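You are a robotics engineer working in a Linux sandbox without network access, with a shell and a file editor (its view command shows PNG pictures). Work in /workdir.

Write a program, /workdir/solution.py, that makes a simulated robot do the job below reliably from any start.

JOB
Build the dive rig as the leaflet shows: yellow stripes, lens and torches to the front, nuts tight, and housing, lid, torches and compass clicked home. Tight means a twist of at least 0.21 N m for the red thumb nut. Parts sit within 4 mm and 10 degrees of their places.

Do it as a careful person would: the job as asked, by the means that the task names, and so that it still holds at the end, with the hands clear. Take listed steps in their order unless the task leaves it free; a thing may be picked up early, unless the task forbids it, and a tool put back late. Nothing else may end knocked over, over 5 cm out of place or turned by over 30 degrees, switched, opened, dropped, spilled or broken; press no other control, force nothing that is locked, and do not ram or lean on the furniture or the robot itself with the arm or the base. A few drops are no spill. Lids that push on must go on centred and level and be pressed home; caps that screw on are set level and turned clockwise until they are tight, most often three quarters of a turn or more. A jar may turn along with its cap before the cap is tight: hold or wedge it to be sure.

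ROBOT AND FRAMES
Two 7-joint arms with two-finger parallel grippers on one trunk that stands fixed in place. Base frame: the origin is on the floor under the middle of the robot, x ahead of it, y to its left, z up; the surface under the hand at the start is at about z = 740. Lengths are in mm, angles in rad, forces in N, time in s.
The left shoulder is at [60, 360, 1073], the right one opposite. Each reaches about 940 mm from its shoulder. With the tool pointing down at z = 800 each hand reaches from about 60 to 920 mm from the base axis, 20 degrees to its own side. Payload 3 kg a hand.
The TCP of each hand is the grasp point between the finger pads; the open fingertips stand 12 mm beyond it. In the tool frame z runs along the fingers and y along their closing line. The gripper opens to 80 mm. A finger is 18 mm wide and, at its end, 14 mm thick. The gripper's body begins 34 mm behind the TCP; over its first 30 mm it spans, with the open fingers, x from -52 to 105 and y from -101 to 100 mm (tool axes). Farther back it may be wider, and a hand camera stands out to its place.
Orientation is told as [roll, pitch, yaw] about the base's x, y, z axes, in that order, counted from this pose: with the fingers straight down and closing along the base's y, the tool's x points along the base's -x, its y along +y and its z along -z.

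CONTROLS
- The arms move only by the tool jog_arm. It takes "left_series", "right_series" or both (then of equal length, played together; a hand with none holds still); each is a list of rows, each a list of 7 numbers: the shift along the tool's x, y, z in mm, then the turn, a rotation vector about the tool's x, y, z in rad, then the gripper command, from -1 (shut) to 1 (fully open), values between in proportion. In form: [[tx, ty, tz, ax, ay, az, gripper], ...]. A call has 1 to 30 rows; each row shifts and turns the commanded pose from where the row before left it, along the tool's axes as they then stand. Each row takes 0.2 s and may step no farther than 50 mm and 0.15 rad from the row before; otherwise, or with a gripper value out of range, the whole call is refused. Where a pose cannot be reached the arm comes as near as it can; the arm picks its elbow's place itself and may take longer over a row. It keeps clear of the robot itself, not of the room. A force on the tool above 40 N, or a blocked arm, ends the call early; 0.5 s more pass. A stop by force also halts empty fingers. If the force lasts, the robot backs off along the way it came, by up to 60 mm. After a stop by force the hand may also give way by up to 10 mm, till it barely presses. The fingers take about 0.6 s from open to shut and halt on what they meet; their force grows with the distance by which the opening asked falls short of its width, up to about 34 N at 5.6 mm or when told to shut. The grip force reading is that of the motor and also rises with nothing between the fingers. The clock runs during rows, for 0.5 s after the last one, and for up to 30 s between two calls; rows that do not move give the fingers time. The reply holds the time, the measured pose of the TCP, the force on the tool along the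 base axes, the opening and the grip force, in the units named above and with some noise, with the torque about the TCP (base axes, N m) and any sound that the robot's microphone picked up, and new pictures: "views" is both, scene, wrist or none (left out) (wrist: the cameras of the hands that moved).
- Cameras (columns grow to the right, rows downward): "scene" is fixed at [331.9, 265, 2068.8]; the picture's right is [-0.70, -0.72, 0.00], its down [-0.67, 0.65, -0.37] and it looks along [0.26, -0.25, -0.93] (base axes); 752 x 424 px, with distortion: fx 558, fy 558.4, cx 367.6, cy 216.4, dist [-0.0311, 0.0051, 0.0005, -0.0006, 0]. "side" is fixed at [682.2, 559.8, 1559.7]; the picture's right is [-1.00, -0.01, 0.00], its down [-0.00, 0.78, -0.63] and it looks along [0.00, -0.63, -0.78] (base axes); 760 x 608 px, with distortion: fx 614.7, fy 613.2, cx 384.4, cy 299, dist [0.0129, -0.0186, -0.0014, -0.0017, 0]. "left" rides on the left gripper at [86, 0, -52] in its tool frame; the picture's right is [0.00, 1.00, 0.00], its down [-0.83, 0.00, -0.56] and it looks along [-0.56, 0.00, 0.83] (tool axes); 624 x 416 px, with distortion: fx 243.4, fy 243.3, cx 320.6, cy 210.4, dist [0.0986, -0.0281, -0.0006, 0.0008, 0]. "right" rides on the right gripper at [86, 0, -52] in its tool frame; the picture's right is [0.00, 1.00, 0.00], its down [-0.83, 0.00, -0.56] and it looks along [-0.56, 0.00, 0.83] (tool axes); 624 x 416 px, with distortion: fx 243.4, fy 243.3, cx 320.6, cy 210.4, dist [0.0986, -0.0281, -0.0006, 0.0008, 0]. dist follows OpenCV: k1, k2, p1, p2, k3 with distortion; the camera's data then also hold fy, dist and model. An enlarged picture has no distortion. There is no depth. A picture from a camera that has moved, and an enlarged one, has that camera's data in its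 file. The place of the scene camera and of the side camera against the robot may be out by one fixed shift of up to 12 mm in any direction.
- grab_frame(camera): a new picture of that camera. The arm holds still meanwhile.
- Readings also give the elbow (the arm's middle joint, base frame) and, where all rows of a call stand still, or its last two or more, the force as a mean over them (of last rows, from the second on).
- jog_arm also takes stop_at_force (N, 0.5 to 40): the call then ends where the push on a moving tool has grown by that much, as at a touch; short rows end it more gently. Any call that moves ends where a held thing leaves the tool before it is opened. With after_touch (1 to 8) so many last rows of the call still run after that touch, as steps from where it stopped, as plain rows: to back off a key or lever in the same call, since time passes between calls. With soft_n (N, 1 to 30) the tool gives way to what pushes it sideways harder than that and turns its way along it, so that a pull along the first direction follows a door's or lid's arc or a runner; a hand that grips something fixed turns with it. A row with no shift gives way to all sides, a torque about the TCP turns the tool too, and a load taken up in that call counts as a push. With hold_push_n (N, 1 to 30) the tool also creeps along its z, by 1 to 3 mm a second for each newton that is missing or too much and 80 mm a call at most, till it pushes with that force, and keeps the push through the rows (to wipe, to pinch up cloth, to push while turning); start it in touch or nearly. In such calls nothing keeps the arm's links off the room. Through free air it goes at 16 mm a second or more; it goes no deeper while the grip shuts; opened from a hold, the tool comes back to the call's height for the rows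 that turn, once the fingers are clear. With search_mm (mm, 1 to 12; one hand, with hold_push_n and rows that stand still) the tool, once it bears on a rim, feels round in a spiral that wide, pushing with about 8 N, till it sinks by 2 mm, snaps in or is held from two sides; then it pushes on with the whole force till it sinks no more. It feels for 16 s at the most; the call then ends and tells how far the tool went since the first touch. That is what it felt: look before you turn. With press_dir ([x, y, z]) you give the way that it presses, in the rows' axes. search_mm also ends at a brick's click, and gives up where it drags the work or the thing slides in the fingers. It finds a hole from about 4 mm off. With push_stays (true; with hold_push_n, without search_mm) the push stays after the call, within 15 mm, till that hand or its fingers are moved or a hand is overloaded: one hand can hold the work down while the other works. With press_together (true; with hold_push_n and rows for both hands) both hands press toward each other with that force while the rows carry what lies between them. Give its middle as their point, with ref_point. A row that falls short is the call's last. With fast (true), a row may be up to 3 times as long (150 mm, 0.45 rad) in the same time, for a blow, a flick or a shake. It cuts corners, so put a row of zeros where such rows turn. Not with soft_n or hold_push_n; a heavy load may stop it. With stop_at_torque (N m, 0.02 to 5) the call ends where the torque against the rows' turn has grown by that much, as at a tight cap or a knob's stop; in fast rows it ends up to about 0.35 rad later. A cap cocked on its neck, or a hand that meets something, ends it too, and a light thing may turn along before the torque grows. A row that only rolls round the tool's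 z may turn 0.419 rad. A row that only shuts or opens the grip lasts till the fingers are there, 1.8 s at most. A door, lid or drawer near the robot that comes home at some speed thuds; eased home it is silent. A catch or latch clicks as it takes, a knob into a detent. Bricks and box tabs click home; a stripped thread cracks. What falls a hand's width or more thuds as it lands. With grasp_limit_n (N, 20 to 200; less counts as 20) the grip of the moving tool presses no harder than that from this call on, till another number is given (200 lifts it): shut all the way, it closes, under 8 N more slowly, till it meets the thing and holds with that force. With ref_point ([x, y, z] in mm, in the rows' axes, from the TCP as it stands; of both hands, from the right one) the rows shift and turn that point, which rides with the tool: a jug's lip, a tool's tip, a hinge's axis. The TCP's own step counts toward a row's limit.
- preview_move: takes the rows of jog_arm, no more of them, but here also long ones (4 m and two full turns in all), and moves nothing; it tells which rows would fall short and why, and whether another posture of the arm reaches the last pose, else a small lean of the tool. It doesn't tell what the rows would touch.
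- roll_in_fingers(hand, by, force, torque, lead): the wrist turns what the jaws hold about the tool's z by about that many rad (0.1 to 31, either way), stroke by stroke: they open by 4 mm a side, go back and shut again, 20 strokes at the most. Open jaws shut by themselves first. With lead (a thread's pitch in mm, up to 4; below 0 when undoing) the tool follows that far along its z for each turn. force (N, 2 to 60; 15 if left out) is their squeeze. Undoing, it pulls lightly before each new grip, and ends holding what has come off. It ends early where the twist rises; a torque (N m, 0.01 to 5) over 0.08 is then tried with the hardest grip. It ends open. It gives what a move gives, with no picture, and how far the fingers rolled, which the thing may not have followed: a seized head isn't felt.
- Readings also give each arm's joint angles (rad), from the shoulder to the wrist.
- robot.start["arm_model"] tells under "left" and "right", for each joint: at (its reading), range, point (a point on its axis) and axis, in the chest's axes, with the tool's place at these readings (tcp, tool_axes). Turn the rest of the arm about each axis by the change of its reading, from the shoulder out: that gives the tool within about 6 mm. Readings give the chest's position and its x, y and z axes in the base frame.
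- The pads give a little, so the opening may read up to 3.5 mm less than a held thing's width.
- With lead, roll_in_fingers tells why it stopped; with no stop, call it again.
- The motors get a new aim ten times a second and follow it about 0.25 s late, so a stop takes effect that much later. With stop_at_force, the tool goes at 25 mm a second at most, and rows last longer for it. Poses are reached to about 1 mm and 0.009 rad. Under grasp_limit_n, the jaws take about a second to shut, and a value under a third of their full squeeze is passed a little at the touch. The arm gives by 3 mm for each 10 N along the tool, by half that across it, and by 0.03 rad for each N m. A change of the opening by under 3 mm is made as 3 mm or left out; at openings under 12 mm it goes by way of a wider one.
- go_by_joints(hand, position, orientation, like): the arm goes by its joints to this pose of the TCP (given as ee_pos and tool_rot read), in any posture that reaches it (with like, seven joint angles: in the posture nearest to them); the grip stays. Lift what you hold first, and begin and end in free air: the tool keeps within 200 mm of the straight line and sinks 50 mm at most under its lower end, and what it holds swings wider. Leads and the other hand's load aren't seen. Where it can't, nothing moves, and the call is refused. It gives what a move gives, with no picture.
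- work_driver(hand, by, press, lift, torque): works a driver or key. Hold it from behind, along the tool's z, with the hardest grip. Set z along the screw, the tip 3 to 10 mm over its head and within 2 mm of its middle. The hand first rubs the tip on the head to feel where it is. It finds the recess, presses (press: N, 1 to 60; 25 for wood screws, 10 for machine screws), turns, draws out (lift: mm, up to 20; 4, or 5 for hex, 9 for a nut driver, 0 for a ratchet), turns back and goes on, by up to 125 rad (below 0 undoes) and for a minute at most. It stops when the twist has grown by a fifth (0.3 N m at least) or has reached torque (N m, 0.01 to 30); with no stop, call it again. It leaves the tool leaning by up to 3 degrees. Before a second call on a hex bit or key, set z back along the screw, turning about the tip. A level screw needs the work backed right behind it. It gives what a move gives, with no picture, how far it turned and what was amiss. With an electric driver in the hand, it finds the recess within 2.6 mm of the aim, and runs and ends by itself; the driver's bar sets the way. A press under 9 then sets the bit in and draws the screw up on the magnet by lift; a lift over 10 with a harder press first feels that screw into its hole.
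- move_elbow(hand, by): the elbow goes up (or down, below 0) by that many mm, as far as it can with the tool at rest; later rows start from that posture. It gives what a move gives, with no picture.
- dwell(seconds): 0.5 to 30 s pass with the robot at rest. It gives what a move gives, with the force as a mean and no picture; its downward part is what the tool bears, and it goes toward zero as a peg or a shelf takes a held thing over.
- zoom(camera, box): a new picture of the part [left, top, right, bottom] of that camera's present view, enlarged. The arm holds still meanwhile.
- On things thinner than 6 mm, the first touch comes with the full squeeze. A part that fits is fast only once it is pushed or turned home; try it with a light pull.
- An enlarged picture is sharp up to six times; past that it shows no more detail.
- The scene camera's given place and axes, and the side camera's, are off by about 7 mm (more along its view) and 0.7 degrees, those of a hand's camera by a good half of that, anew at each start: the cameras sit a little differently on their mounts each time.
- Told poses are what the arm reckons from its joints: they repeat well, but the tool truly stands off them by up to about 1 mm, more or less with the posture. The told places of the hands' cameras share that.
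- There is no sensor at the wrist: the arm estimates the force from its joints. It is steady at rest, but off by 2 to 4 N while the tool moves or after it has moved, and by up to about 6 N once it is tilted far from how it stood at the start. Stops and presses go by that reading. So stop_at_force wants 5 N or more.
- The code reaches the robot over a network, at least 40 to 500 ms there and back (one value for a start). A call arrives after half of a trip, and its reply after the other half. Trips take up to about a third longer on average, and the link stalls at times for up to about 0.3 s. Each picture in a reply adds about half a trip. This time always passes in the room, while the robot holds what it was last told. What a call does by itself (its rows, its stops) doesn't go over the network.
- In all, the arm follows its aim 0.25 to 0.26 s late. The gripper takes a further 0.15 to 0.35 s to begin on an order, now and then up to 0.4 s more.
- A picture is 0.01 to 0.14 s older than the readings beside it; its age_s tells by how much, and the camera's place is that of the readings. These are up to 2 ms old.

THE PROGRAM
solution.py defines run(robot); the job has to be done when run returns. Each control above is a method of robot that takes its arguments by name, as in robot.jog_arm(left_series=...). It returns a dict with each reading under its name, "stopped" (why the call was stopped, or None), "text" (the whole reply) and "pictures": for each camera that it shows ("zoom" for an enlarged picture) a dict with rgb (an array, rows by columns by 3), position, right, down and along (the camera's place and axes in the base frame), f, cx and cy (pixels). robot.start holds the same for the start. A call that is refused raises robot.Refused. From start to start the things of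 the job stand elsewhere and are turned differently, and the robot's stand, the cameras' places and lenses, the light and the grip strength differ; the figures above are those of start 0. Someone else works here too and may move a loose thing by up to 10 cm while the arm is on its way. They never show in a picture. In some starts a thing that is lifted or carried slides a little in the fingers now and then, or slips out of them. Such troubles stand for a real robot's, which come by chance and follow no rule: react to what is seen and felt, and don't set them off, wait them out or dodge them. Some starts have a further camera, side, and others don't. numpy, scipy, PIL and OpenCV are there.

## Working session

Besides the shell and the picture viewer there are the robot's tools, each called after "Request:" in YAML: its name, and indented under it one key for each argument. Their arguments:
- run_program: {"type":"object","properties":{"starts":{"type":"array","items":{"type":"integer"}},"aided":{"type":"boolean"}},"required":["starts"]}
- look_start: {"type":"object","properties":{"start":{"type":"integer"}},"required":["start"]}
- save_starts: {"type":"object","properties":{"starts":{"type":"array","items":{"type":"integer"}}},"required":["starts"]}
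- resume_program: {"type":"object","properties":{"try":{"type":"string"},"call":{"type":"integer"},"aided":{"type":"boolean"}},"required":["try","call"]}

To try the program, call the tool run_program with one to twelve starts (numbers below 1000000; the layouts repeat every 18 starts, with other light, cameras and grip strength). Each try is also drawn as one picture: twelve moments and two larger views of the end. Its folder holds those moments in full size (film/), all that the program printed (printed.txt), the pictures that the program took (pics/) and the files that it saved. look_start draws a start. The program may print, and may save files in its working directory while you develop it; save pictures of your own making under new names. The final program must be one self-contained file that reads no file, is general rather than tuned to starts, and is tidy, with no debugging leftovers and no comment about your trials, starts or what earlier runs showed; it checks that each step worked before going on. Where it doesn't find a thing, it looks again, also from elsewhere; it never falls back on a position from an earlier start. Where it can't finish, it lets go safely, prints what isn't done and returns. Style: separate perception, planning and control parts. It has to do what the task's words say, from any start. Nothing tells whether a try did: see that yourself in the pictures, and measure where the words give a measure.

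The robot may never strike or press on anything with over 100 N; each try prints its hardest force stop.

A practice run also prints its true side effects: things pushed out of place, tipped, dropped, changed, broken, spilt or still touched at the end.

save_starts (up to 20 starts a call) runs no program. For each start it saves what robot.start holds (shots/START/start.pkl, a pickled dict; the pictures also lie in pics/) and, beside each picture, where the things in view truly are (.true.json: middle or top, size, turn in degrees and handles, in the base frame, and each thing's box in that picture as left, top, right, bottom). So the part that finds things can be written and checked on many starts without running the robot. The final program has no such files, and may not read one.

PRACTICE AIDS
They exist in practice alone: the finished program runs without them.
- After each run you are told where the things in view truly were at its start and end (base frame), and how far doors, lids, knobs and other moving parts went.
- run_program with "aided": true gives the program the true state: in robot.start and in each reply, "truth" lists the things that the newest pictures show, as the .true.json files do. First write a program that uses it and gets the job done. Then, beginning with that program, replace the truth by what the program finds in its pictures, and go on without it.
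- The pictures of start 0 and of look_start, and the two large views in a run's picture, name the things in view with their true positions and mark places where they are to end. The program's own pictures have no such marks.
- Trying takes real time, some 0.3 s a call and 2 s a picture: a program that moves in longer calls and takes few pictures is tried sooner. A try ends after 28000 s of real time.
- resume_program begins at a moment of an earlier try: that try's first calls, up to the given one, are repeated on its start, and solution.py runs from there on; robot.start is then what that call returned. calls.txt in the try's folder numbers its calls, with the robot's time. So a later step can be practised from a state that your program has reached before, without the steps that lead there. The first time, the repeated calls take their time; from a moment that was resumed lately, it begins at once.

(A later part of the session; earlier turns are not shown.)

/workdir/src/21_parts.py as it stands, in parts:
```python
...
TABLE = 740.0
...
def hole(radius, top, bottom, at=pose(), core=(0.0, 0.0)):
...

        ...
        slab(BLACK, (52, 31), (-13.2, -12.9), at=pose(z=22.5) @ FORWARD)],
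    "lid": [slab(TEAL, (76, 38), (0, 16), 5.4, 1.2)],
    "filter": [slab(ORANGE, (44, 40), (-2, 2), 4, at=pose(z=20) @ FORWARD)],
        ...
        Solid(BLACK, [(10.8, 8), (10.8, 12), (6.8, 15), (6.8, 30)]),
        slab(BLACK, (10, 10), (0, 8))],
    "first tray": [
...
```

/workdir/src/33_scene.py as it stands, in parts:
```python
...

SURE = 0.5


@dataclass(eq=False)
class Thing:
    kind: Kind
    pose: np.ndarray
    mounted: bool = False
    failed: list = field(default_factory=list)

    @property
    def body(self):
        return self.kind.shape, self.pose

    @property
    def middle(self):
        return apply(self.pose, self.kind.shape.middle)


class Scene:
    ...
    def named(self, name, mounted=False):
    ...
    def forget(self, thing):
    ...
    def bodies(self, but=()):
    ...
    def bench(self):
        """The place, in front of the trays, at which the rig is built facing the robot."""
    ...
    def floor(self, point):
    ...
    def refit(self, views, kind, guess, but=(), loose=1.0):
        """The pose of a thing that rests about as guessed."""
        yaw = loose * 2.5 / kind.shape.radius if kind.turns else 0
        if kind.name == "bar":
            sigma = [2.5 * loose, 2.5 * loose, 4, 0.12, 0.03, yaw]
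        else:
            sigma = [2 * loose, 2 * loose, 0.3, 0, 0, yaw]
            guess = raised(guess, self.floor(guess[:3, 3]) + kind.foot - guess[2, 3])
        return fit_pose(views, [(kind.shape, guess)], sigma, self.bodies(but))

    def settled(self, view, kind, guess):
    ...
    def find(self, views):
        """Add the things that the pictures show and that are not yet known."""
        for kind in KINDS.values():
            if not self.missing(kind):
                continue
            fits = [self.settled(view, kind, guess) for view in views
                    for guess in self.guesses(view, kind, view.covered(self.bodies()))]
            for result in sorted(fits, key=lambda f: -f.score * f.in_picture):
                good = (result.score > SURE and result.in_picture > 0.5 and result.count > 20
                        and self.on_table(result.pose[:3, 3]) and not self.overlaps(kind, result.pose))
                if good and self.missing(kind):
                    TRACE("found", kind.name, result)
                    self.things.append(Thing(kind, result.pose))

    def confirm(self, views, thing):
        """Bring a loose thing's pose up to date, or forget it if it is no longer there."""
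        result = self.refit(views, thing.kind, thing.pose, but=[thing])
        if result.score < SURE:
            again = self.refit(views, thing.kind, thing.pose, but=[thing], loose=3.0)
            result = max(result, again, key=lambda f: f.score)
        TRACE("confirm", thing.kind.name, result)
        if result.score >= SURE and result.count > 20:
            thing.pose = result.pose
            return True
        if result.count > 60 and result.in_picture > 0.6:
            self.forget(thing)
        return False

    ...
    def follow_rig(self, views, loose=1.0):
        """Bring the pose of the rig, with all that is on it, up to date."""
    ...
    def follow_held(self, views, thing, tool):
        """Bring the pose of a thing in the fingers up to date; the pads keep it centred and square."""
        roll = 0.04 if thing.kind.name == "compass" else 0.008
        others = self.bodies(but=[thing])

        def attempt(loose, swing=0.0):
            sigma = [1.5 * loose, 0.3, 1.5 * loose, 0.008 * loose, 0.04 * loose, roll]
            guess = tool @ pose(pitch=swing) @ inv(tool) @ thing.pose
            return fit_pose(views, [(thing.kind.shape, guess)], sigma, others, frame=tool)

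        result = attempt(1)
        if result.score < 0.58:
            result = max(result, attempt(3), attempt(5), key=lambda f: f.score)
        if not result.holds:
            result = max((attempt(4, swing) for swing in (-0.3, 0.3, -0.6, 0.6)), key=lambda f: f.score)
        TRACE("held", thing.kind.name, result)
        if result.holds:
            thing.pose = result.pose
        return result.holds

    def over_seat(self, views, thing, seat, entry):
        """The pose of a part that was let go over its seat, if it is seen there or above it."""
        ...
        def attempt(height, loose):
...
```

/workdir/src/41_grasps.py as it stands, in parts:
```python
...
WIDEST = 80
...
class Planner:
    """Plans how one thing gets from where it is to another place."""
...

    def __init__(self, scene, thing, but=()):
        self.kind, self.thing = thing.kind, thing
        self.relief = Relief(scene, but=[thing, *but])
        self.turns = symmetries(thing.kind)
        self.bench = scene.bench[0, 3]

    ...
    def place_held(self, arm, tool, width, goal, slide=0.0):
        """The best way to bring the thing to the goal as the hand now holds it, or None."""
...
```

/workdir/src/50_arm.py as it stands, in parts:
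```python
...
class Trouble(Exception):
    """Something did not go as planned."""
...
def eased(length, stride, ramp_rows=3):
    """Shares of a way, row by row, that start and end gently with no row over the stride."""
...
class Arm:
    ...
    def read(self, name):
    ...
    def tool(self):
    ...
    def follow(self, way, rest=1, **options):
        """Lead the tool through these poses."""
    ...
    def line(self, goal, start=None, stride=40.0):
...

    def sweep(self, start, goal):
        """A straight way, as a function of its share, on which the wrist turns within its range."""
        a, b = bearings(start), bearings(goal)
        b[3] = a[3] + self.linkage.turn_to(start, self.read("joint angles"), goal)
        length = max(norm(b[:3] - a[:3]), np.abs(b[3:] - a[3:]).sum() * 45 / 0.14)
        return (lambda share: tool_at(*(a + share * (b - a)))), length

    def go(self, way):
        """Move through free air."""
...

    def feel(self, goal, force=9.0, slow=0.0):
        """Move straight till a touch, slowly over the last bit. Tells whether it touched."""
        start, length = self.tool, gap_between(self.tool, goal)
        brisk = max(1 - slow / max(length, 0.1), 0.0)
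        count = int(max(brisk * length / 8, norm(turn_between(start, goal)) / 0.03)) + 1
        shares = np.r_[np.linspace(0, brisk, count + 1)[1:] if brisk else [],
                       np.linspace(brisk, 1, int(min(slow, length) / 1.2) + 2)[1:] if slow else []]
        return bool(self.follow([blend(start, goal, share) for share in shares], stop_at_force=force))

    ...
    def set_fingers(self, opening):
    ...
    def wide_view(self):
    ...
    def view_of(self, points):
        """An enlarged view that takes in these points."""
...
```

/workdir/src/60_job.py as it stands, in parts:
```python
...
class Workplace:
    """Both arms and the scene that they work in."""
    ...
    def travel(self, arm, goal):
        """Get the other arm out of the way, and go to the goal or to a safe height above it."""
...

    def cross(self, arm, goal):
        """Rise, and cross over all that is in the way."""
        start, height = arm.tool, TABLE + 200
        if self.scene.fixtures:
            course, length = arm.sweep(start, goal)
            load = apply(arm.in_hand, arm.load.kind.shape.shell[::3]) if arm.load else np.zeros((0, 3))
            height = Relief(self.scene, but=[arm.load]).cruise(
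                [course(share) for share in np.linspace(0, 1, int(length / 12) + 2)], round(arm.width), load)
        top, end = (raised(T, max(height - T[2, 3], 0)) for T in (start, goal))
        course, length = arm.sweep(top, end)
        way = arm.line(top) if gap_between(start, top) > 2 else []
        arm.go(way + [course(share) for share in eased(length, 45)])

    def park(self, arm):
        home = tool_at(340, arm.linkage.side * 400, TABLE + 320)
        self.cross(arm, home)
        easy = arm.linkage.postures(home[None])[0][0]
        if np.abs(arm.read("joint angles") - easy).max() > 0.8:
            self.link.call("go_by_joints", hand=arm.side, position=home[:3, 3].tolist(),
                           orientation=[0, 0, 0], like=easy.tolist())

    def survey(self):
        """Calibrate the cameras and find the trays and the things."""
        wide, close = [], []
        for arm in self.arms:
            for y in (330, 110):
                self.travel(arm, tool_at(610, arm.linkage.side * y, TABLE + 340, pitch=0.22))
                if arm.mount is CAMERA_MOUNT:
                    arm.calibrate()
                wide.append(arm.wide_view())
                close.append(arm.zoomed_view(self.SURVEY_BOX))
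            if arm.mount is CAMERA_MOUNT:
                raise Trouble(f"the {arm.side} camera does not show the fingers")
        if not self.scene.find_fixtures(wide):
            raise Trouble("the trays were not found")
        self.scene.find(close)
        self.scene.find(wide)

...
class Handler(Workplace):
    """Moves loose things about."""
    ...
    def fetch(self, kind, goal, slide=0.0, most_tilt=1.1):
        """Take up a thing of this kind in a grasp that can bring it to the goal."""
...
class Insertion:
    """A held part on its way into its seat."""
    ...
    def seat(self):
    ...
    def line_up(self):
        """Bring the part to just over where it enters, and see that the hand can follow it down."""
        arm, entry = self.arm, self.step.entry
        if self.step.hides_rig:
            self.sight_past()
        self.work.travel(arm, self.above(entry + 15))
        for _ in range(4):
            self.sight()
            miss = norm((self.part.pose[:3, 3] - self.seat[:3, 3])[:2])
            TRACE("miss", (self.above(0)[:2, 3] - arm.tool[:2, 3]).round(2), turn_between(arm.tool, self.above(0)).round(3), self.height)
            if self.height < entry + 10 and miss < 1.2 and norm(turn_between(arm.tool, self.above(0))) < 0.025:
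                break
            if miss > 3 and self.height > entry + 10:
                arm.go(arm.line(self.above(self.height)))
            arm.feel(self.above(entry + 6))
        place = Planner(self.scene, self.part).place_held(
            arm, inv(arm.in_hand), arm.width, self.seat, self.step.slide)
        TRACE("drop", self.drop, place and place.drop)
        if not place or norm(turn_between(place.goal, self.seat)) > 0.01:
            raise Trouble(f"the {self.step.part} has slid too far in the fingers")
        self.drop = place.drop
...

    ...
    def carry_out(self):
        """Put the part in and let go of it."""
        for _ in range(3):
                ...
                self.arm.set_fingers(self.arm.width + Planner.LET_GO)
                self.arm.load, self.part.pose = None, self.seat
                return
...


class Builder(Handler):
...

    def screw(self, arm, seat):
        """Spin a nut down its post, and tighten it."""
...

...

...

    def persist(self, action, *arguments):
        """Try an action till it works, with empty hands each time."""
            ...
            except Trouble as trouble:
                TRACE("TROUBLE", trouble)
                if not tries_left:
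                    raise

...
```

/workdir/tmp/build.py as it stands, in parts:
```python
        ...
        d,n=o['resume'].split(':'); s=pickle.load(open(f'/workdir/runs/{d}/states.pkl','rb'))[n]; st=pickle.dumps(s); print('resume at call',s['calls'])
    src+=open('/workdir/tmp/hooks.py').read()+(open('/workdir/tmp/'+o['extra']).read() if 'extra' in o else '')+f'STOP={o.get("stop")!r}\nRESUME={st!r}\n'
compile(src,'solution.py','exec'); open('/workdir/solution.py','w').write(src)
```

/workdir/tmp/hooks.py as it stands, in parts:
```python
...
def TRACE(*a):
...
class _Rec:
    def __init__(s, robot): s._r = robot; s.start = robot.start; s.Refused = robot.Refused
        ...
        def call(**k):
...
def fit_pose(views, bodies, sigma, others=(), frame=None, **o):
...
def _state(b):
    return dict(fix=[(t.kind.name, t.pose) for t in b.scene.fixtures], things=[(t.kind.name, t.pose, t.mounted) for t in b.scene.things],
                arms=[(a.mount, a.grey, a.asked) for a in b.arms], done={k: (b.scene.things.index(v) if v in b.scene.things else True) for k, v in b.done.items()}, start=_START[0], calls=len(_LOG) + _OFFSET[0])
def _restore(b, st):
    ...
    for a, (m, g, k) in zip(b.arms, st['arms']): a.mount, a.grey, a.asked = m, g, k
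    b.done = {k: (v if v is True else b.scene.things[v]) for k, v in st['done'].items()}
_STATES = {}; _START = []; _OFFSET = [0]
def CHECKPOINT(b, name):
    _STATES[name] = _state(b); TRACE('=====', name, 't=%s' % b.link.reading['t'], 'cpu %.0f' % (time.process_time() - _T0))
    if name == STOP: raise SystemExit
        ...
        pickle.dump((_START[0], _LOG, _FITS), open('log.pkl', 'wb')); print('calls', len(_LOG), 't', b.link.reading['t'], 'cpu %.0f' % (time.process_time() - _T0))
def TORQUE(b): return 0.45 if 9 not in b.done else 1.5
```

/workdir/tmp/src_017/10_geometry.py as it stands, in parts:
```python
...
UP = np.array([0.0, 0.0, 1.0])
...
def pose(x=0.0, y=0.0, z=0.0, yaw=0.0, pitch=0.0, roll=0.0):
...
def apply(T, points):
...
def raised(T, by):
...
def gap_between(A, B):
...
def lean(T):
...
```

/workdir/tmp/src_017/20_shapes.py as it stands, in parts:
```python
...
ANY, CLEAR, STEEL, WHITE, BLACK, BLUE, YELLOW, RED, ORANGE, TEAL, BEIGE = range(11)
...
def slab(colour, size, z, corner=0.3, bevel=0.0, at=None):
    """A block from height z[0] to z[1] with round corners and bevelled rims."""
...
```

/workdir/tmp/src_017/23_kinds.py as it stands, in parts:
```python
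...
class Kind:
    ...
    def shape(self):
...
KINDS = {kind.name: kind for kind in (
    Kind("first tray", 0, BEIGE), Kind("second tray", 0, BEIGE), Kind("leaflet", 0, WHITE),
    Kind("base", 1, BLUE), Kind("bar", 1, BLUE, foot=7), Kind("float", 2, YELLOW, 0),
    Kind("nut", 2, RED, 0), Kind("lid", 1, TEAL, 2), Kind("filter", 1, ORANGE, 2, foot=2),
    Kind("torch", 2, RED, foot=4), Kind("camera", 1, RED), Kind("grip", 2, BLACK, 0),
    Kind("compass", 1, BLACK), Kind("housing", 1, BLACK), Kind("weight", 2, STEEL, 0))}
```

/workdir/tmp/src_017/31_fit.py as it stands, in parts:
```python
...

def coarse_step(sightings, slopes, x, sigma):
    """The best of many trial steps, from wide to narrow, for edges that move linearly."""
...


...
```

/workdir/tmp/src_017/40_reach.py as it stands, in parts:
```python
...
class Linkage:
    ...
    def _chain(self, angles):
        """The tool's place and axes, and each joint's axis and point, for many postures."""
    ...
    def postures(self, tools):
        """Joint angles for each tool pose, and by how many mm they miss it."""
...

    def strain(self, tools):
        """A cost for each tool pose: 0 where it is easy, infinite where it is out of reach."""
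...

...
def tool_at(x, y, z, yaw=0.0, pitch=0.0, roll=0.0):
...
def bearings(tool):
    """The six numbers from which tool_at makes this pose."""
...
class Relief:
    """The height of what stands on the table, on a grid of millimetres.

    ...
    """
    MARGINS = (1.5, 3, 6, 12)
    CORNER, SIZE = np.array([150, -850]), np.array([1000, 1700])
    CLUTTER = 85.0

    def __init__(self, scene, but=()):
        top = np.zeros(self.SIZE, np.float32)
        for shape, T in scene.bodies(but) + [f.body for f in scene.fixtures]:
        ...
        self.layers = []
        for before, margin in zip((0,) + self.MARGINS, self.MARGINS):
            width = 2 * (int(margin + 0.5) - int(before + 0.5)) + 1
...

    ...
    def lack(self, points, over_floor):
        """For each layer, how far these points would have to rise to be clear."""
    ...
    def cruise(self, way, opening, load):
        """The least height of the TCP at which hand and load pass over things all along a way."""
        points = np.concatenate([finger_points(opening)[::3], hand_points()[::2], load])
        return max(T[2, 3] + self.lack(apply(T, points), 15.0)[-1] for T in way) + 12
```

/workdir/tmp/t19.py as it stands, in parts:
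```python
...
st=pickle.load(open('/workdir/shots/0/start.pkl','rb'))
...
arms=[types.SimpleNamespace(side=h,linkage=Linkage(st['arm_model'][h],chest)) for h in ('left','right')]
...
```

View /workdir/tmp/m1.png

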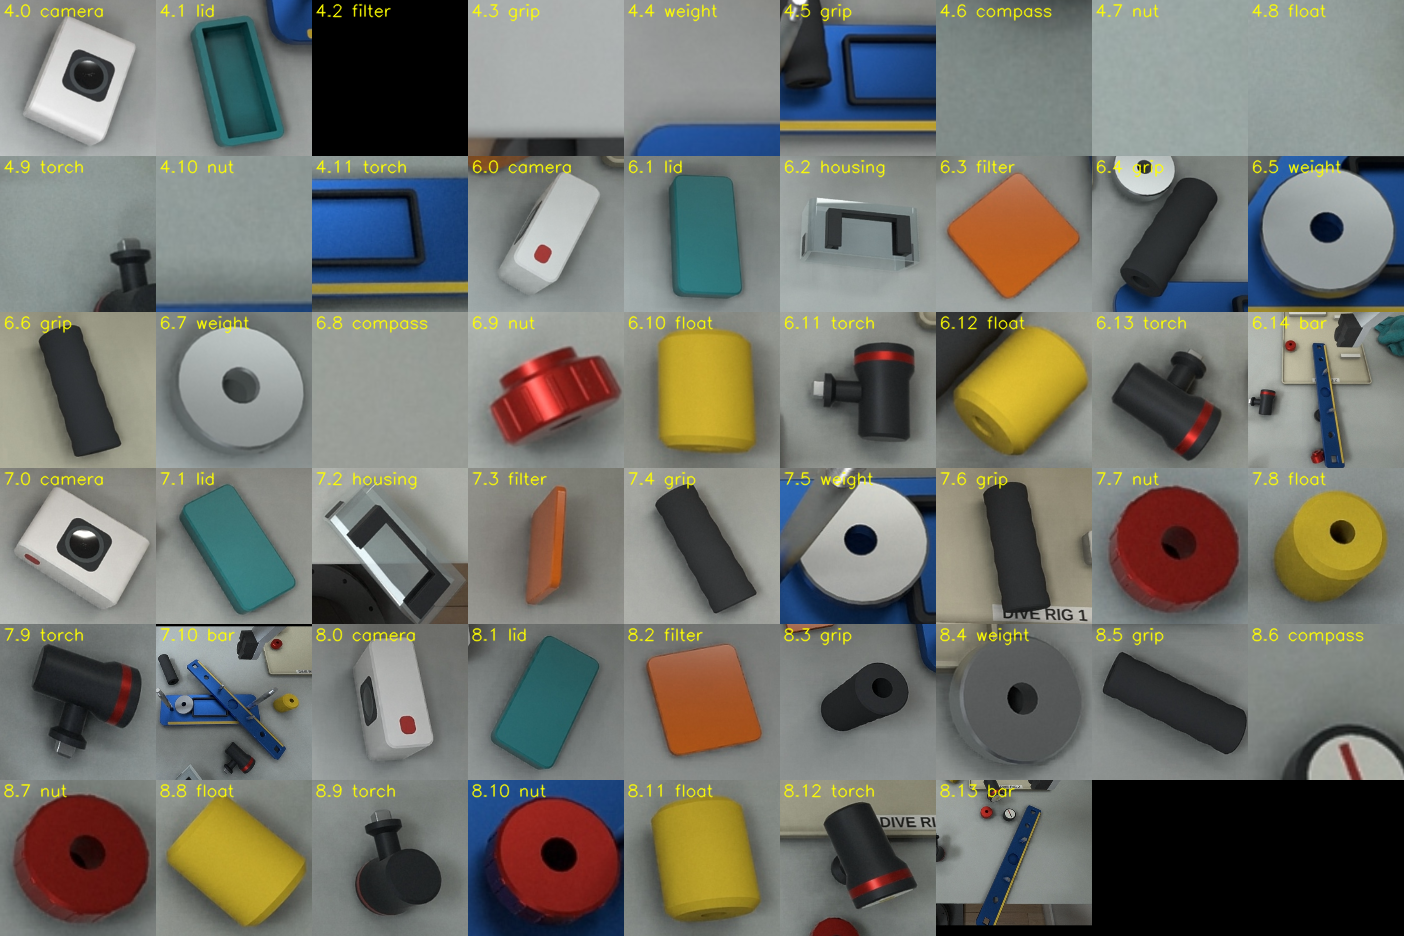

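```bash
cd /workdir && cp -r src tmp/src_019 && python - <<'E'
import re
def sub(f,a,b):
    s=open(f).read(); assert s.count(a)==1,(f,a,s.count(a)); open(f,'w').write(s.replace(a,b))
sub('src/21_parts.py','slab(BLACK, (10, 10), (0, 8))]','slab(STEEL, (10, 10), (0, 8))]')
sub('src/21_parts.py','''"lid": [slab(TEAL, (76, 38), (0, 16), 5.4, 1.2)],''','''"lid": [slab(TEAL, (76, 38), (0, 16), 5.4, 1.2), hole(0.6, 0, -12, pose(roll=pi), (33, 14))],''')
sub('src/31_fit.py','''    @property
    def holds(self):''','''    @property
    def sure(self):
        """Whether the fit is good enough to tell a thing from anything else."""
        return self.count > 20 and self.score > (0.42 if self.count > 400 else 0.5)

    @property
    def holds(self):''')
f='src/33_scene.py'
sub(f,'''SURE = 0.5


''','\n')
sub(f,'''        if kind.name == "bar":
            sigma = [2.5 * loose, 2.5 * loose, 4, 0.12, 0.03, yaw]
        else:
            sigma = [2 * loose, 2 * loose, 0.3, 0, 0, yaw]
            guess = raised(guess, self.floor(guess[:3, 3]) + kind.foot - guess[2, 3])
        return fit_pose(views, [(kind.shape, guess)], sigma, self.bodies(but))
''','''        if kind.name == "bar":
            sigma = [2.5 * loose, 2.5 * loose, 4, 0.1, 0.03, yaw]
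            return best_of(fit_pose(views, [(kind.shape, guess @ pose(roll=roll))], sigma, self.bodies(but))
                           for roll in (0, 0.22, -0.22))
        guess = raised(guess, self.floor(guess[:3, 3]) + kind.foot - guess[2, 3])
        return fit_pose(views, [(kind.shape, guess)], [2 * loose, 2 * loose, 0.3, 0, 0, yaw], self.bodies(but))
''')
sub(f,'''(result.score > SURE and result.in_picture > 0.5 and result.count > 20
''','''(result.sure and result.in_picture > 0.5
''')
sub(f,'''        if result.score < SURE:
            again = self.refit(views, thing.kind, thing.pose, but=[thing], loose=3.0)
            result = max(result, again, key=lambda f: f.score)
''','''        if result.score < 0.5:
            result = best_of([result, self.refit(views, thing.kind, thing.pose, but=[thing], loose=3.0)])
''')
sub(f,'if result.score >= SURE and result.count > 20:','if result.sure:')
sub(f,'max(result, attempt(3), attempt(5), key=lambda f: f.score)','best_of([result, attempt(3), attempt(5)])')
sub(f,'max((attempt(4, swing) for swing in (-0.3, 0.3, -0.6, 0.6)), key=lambda f: f.score)','best_of(attempt(4, swing) for swing in (-0.3, 0.3, -0.6, 0.6))')
sub(f,'''        if result.score < SURE:
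            result = max(result, *(attempt(h, 2) for h in np.arange(0, entry + 8, 8)), key=lambda f: f.score)
''','''        if not result.sure:
            result = best_of([result, *(attempt(height, 2) for height in np.arange(0, entry + 8, 8))])
''')
sub('src/31_fit.py','''def coarse_step(''','''def best_of(fits):
    return max(fits, key=lambda result: result.score)


def coarse_step(''')
f='src/40_reach.py'
sub(f,'''    def strain(self, tools):''','''    def elbow(self, tool):
        return self._chain(self.postures(tool[None])[0])[3][0, 3]

    def strain(self, tools):''')
sub(f,'''    MARGINS = (1.5, 3, 6, 12)
''','')
sub(f,'def __init__(self, scene, but=()):\n','def __init__(self, scene, but=(), closest=1.5):\n        margins = (closest, 3, 6, 12)\n')
sub(f,'zip((0,) + self.MARGINS, self.MARGINS)','zip((0,) + margins, margins)')
sub(f,'''        """The least height of the TCP at which hand and load pass over things all along a way."""''','''        """The least heights of the TCP at which hand and load pass over things along a way."""''')
sub(f,'return max(T[2, 3] + self.lack(apply(T, points), 15.0)[-1] for T in way) + 12','return np.array([T[2, 3] + self.lack(apply(T, points), 15.0)[-1] for T in way]) + 12')
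f='src/41_grasps.py'
sub(f,'def __init__(self, scene, thing, but=()):','def __init__(self, scene, thing, closest=1.5):')
sub(f,'Relief(scene, but=[thing, *but])','Relief(scene, [thing], closest)')
f='src/50_arm.py'
sub(f,'def sweep(self, start, goal):','def sweep(self, start, goal, stride):')
sub(f,'.sum() * 45 / 0.14)','.sum() * stride / 0.14)')
sub(f,'''    def feel(self''','''    def lift_elbow(self):
        """Bring the elbow back over the arm if it has crept to one side."""
        off = self.linkage.elbow(self.tool) - self.read("elbow")
        if norm(off) > 70 and off[2] > 4:
            before = self.read("elbow")
            self.link.call("move_elbow", hand=self.side, by=float(off[2]))
            TRACE("elbow", before, off.round(), self.read("elbow"))

    def feel(self''')
f='src/60_job.py'
s=open(f).read()
a=s.index('    def cross(self'); b=s.index('    def survey(self')
s=s[:a]+'''    def cross(self, arm, goal):
        """Rise, and cross over all that is in the way; a load goes slowly and stays low."""
        start, stride, slope = (arm.tool, 28, 0.8) if arm.load else (arm.tool, 45, 0.0)
        course, length = arm.sweep(start, goal, stride)
        marks = np.linspace(0, 1, int(length / 10) + 2)
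        heights = np.full(len(marks), TABLE + 200)
        if self.scene.fixtures:
            load = apply(arm.in_hand, arm.load.kind.shape.shell[::3]) if arm.load else np.zeros((0, 3))
            heights = Relief(self.scene, [arm.load]).cruise([course(m) for m in marks], round(arm.width), load)
        if arm.load:
            heights[[0, -1]] = np.maximum(heights[[0, -1]], [start[2, 3], goal[2, 3]])
        heights = (heights - slope * np.maximum(length * np.abs(marks[:, None] - marks) - 25, 0)).max(axis=1)
        if not arm.load:
            heights = np.maximum(heights, np.interp(marks, [0, 1], [start[2, 3], goal[2, 3]]))
        if heights[0] > start[2, 3] + 2:
            way = arm.line(raised(start, heights[0] - start[2, 3]), stride=stride)
        else:
            way = []
        for share in eased(length, stride):
            T = course(share)
            way.append(raised(T, np.interp(share, marks, heights) - T[2, 3]))
        arm.go(way)
        arm.lift_elbow()

    def park(self, arm):
        home = tool_at(420, arm.linkage.side * 400, TABLE + 320)
        self.cross(arm, home)
        easy = arm.linkage.postures(home[None])[0][0]
        if np.abs(arm.read("joint angles") - easy).max() > 0.8:
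            self.link.call("go_by_joints", hand=arm.side, position=home[:3, 3].tolist(),
                           orientation=[0, 0, 0], like=easy.tolist())

'''+s[b:]
s=s.replace('place = Planner(self.scene, self.part).place_held(','place = Planner(self.scene, self.part, closest=0).place_held(')
s=s.replace('self.arm.load, self.part.pose = None, self.seat','self.arm.load, self.part.pose = None, raised(self.seat, self.step.thread)')
a=s.index('    def screw(self'); b=s.index('    def persist(self')
s=s[:a]+'''    def seat(self, step):
        return self.scene.named(step.carrier, mounted=True)[0].pose @ step.seat

    def stroke(self, arm, seat, opening, push, angle, stride, torque):
        """Take a new hold on a nut and turn it. Tells whether its twist stopped the turn."""
        def centre():
            return tool_at(*seat[:2, 3], seat[2, 3] + self.NUT_HOLD, bearings(arm.tool)[3])

        arm.set_fingers(36)
        if gap_between(arm.tool, centre()) > 10 and arm.feel(centre(), slow=10):
            raise Trouble("the fingers do not get round the nut")
        arm.follow([centre()], rest=0)
        room = arm.linkage.high[6] - 0.35 - arm.read("joint angles")[6]
        if room < angle:
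            arm.roll(room - angle)
            arm.follow([centre()], rest=0)
        arm.set_fingers(opening)
        if not 25 < arm.width < 32:
            raise Trouble("the nut is not between the fingers")
        arm.follow([raised(arm.tool, -push)], rest=0)
        stopped = arm.roll(angle, stride, stop_at_torque=torque)
        TRACE("stroke", angle, arm.read("wrist_torque"), arm.read("ft_force"), arm.width)
        return bool(stopped)

    def screw(self, arm, nut, seat):
        """Spin a nut down its post with a light grip, and tighten it with the hardest."""
        def tighten():
            return self.stroke(arm, seat, arm.SHUT, 4, 0.8, 0.05, 0.38)

        expected = (nut.pose[2, 3] - seat[2, 3]) / self.LEAD * 2 * pi
        for left in np.arange(expected, -30, -5):
            stopped = self.stroke(arm, seat, 28, 1, 5, 0.41, 0.45 if left > 13 else 0.25)
            nut.pose = raised(seat, max(left - 5, 0) * self.LEAD / (2 * pi))
            if (stopped or left < 0) and tighten() and tighten():
                arm.set_fingers(40)
                return
        raise Trouble("the nut does not get tight")

    def inspect(self, arm, part, step):
        """Rise from a part that has been put in, and see that it is home."""
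        def home(T):
            return T is not None and gap_between(T, self.seat(step)) < 3 and lean(T) < 0.1

        arm.go(arm.line(raised(arm.tool, 45), stride=25))
        views = [arm.wide_view(), arm.view_of(apply(part.pose, part.kind.shape.edge))]
        seen = self.scene.over_seat(views, part, self.seat(step), step.entry)
        if not home(seen) and self.scene.follow_rig(views):
            seen = self.scene.over_seat(views, part, self.seat(step), step.entry)
        if seen is None:
            self.scene.forget(part)
            raise Trouble(f"the {step.part} is not at its seat")
        part.pose = seen
        if not home(seen):
            raise Trouble(f"the {step.part} is not home")
        part.pose, part.mounted = self.seat(step), True

    def mount(self, step):
        there = [thing for thing in self.scene.named(step.part) if not step.clicks and lean(thing.pose) < 0.15
                 and gap_between(thing.pose, raised(self.seat(step), step.thread / 2)) < 3 + step.thread / 2]
        if there:
            part, arm = there[0], self.arms[bool(there[0].middle[1] < 0)]
            self.travel(arm, tool_at(*part.middle + 50 * UP))
        else:
            plan = self.fetch(KINDS[step.part], self.seat(step), step.slide, 0.05 if step.thread else 1.1)
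            part, arm = plan.arm.load, plan.arm
            Insertion(self, plan, step).carry_out()
        if step.thread:
            self.screw(arm, part, self.seat(step))
        self.inspect(arm, part, step)

'''+s[b:]
s=s.replace('''                TRACE("TROUBLE", trouble)
''','''                TRACE("TROUBLE", trouble)
                CHECKPOINT(self, None)
''')
open(f,'w').write(s)
f='tmp/hooks.py'
sub(f,"def TORQUE(b): return 0.45 if 9 not in b.done else 1.5\n","")
sub(f,"arms=[(a.mount, a.grey, a.asked) for a in b.arms]","arms=[(a.mount, a.grey, a.asked) for a in b.arms], loads=[(b.scene.things.index(a.load), a.in_hand, a.held_width) if a.load in b.scene.things else None for a in b.arms]")
sub(f,"    b.done = {k:","    for a, l in zip(b.arms, st.get('loads', ())):\n        if l: a.load, a.in_hand, a.held_width = b.scene.things[l[0]], l[1], l[2]\n    b.done = {k:")
sub(f,"    _STATES[name] = _state(b);","    name = name or 'T%d' % len(_LOG); _STATES[name] = _state(b);")
E
cat > tmp/x_once.py <<'E'
def _search(self, kind):
    if self.scene.named(kind.name): return
    x = self.scene.bench[0, 3]
    for ahead, y in product((200, 20), (110, -110, 330, -330)):
        if self.scene.named(kind.name): return
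        arm = self.arms[y < 0]; self.travel(arm, tool_at(x + ahead, y, TABLE + 270, pitch=0.25)); arm.set_fingers(WIDEST); self.scene.find([arm.wide_view()])
    if not self.scene.named(kind.name): TRACE('LOST', kind.name); raise SystemExit
Workplace.search = _search
def _clear(self, thing): TRACE('NO PLAN', thing.kind.name, thing.pose[:3, 3]); raise SystemExit
Handler.clear_round = _clear
E
python tmp/build.py extra=x_once.py; cat tmp/t19.py | head -30
```

```text
from dev import *
import time,types
st=pickle.load(open('/workdir/shots/0/start.pkl','rb'))
chest=np.eye(4); chest[:3,:3]=np.array(st['chest axes']).T; chest[:3,3]=st['chest position']
arms=[types.SimpleNamespace(side=h,linkage=Linkage(st['arm_model'][h],chest)) for h in ('left','right')]
def scene_of(s):
    F,Tn=pickle.load(open(f'/workdir/tmp/scene{s}.pkl','rb')); sc=Scene(); sc.fixtures=[Thing(KINDS[n],T) for n,T in F]
    sc.things=[Thing(KINDS[n],T) for n,T in Tn if n in('compass','bar')]
    sc.things+=[Thing(KINDS[n],T) for n,T in true_poses(s) if n!='bar' or not sc.named('bar')]
    return sc
def show(name,p,t):
    if not p: return name[:4]+' NONE'
    b=bearings(t.pose@p.pick.tool); c=bearings(p.place.goal@p.pick.tool)
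    return '%s %s c%.1f(%.1f,%.1f,%.1f) p%.2f'%(name[:4],p.arm.side[0],p.cost,p.grasp.fouling,p.pick.cost,p.place.cost,c[4])+(' d%.0f'%p.place.drop if p.place.drop else '')
if __name__=='__main__':
  for s in map(int,sys.argv[1:]):
    sc=scene_of(s); t0=time.time(); base=sc.named('base')[0]; out=[]
    goal=pose(sc.fixtures[0].pose[0,3]-250,0,740,-pi/2); p=Planner(sc,base).transfer(arms,goal); out.append(show('base',p,base)); base.pose=goal; base.mounted=True
    for step in STEPS:
        goal=sc.named(step.carrier,True)[0].pose@step.seat
        ps=[(Planner(sc,t).transfer(arms,goal,step.slide,0.05 if step.screws else 1.1),t) for t in sc.named(step.part)]
        p,t=min(ps,key=lambda a:a[0].cost if a[0] else 99); out.append(show(step.part,p,t)); t.pose=goal; t.mounted=True
    print(s,'%.0fs'%(time.time()-t0),' | '.join(out))
```

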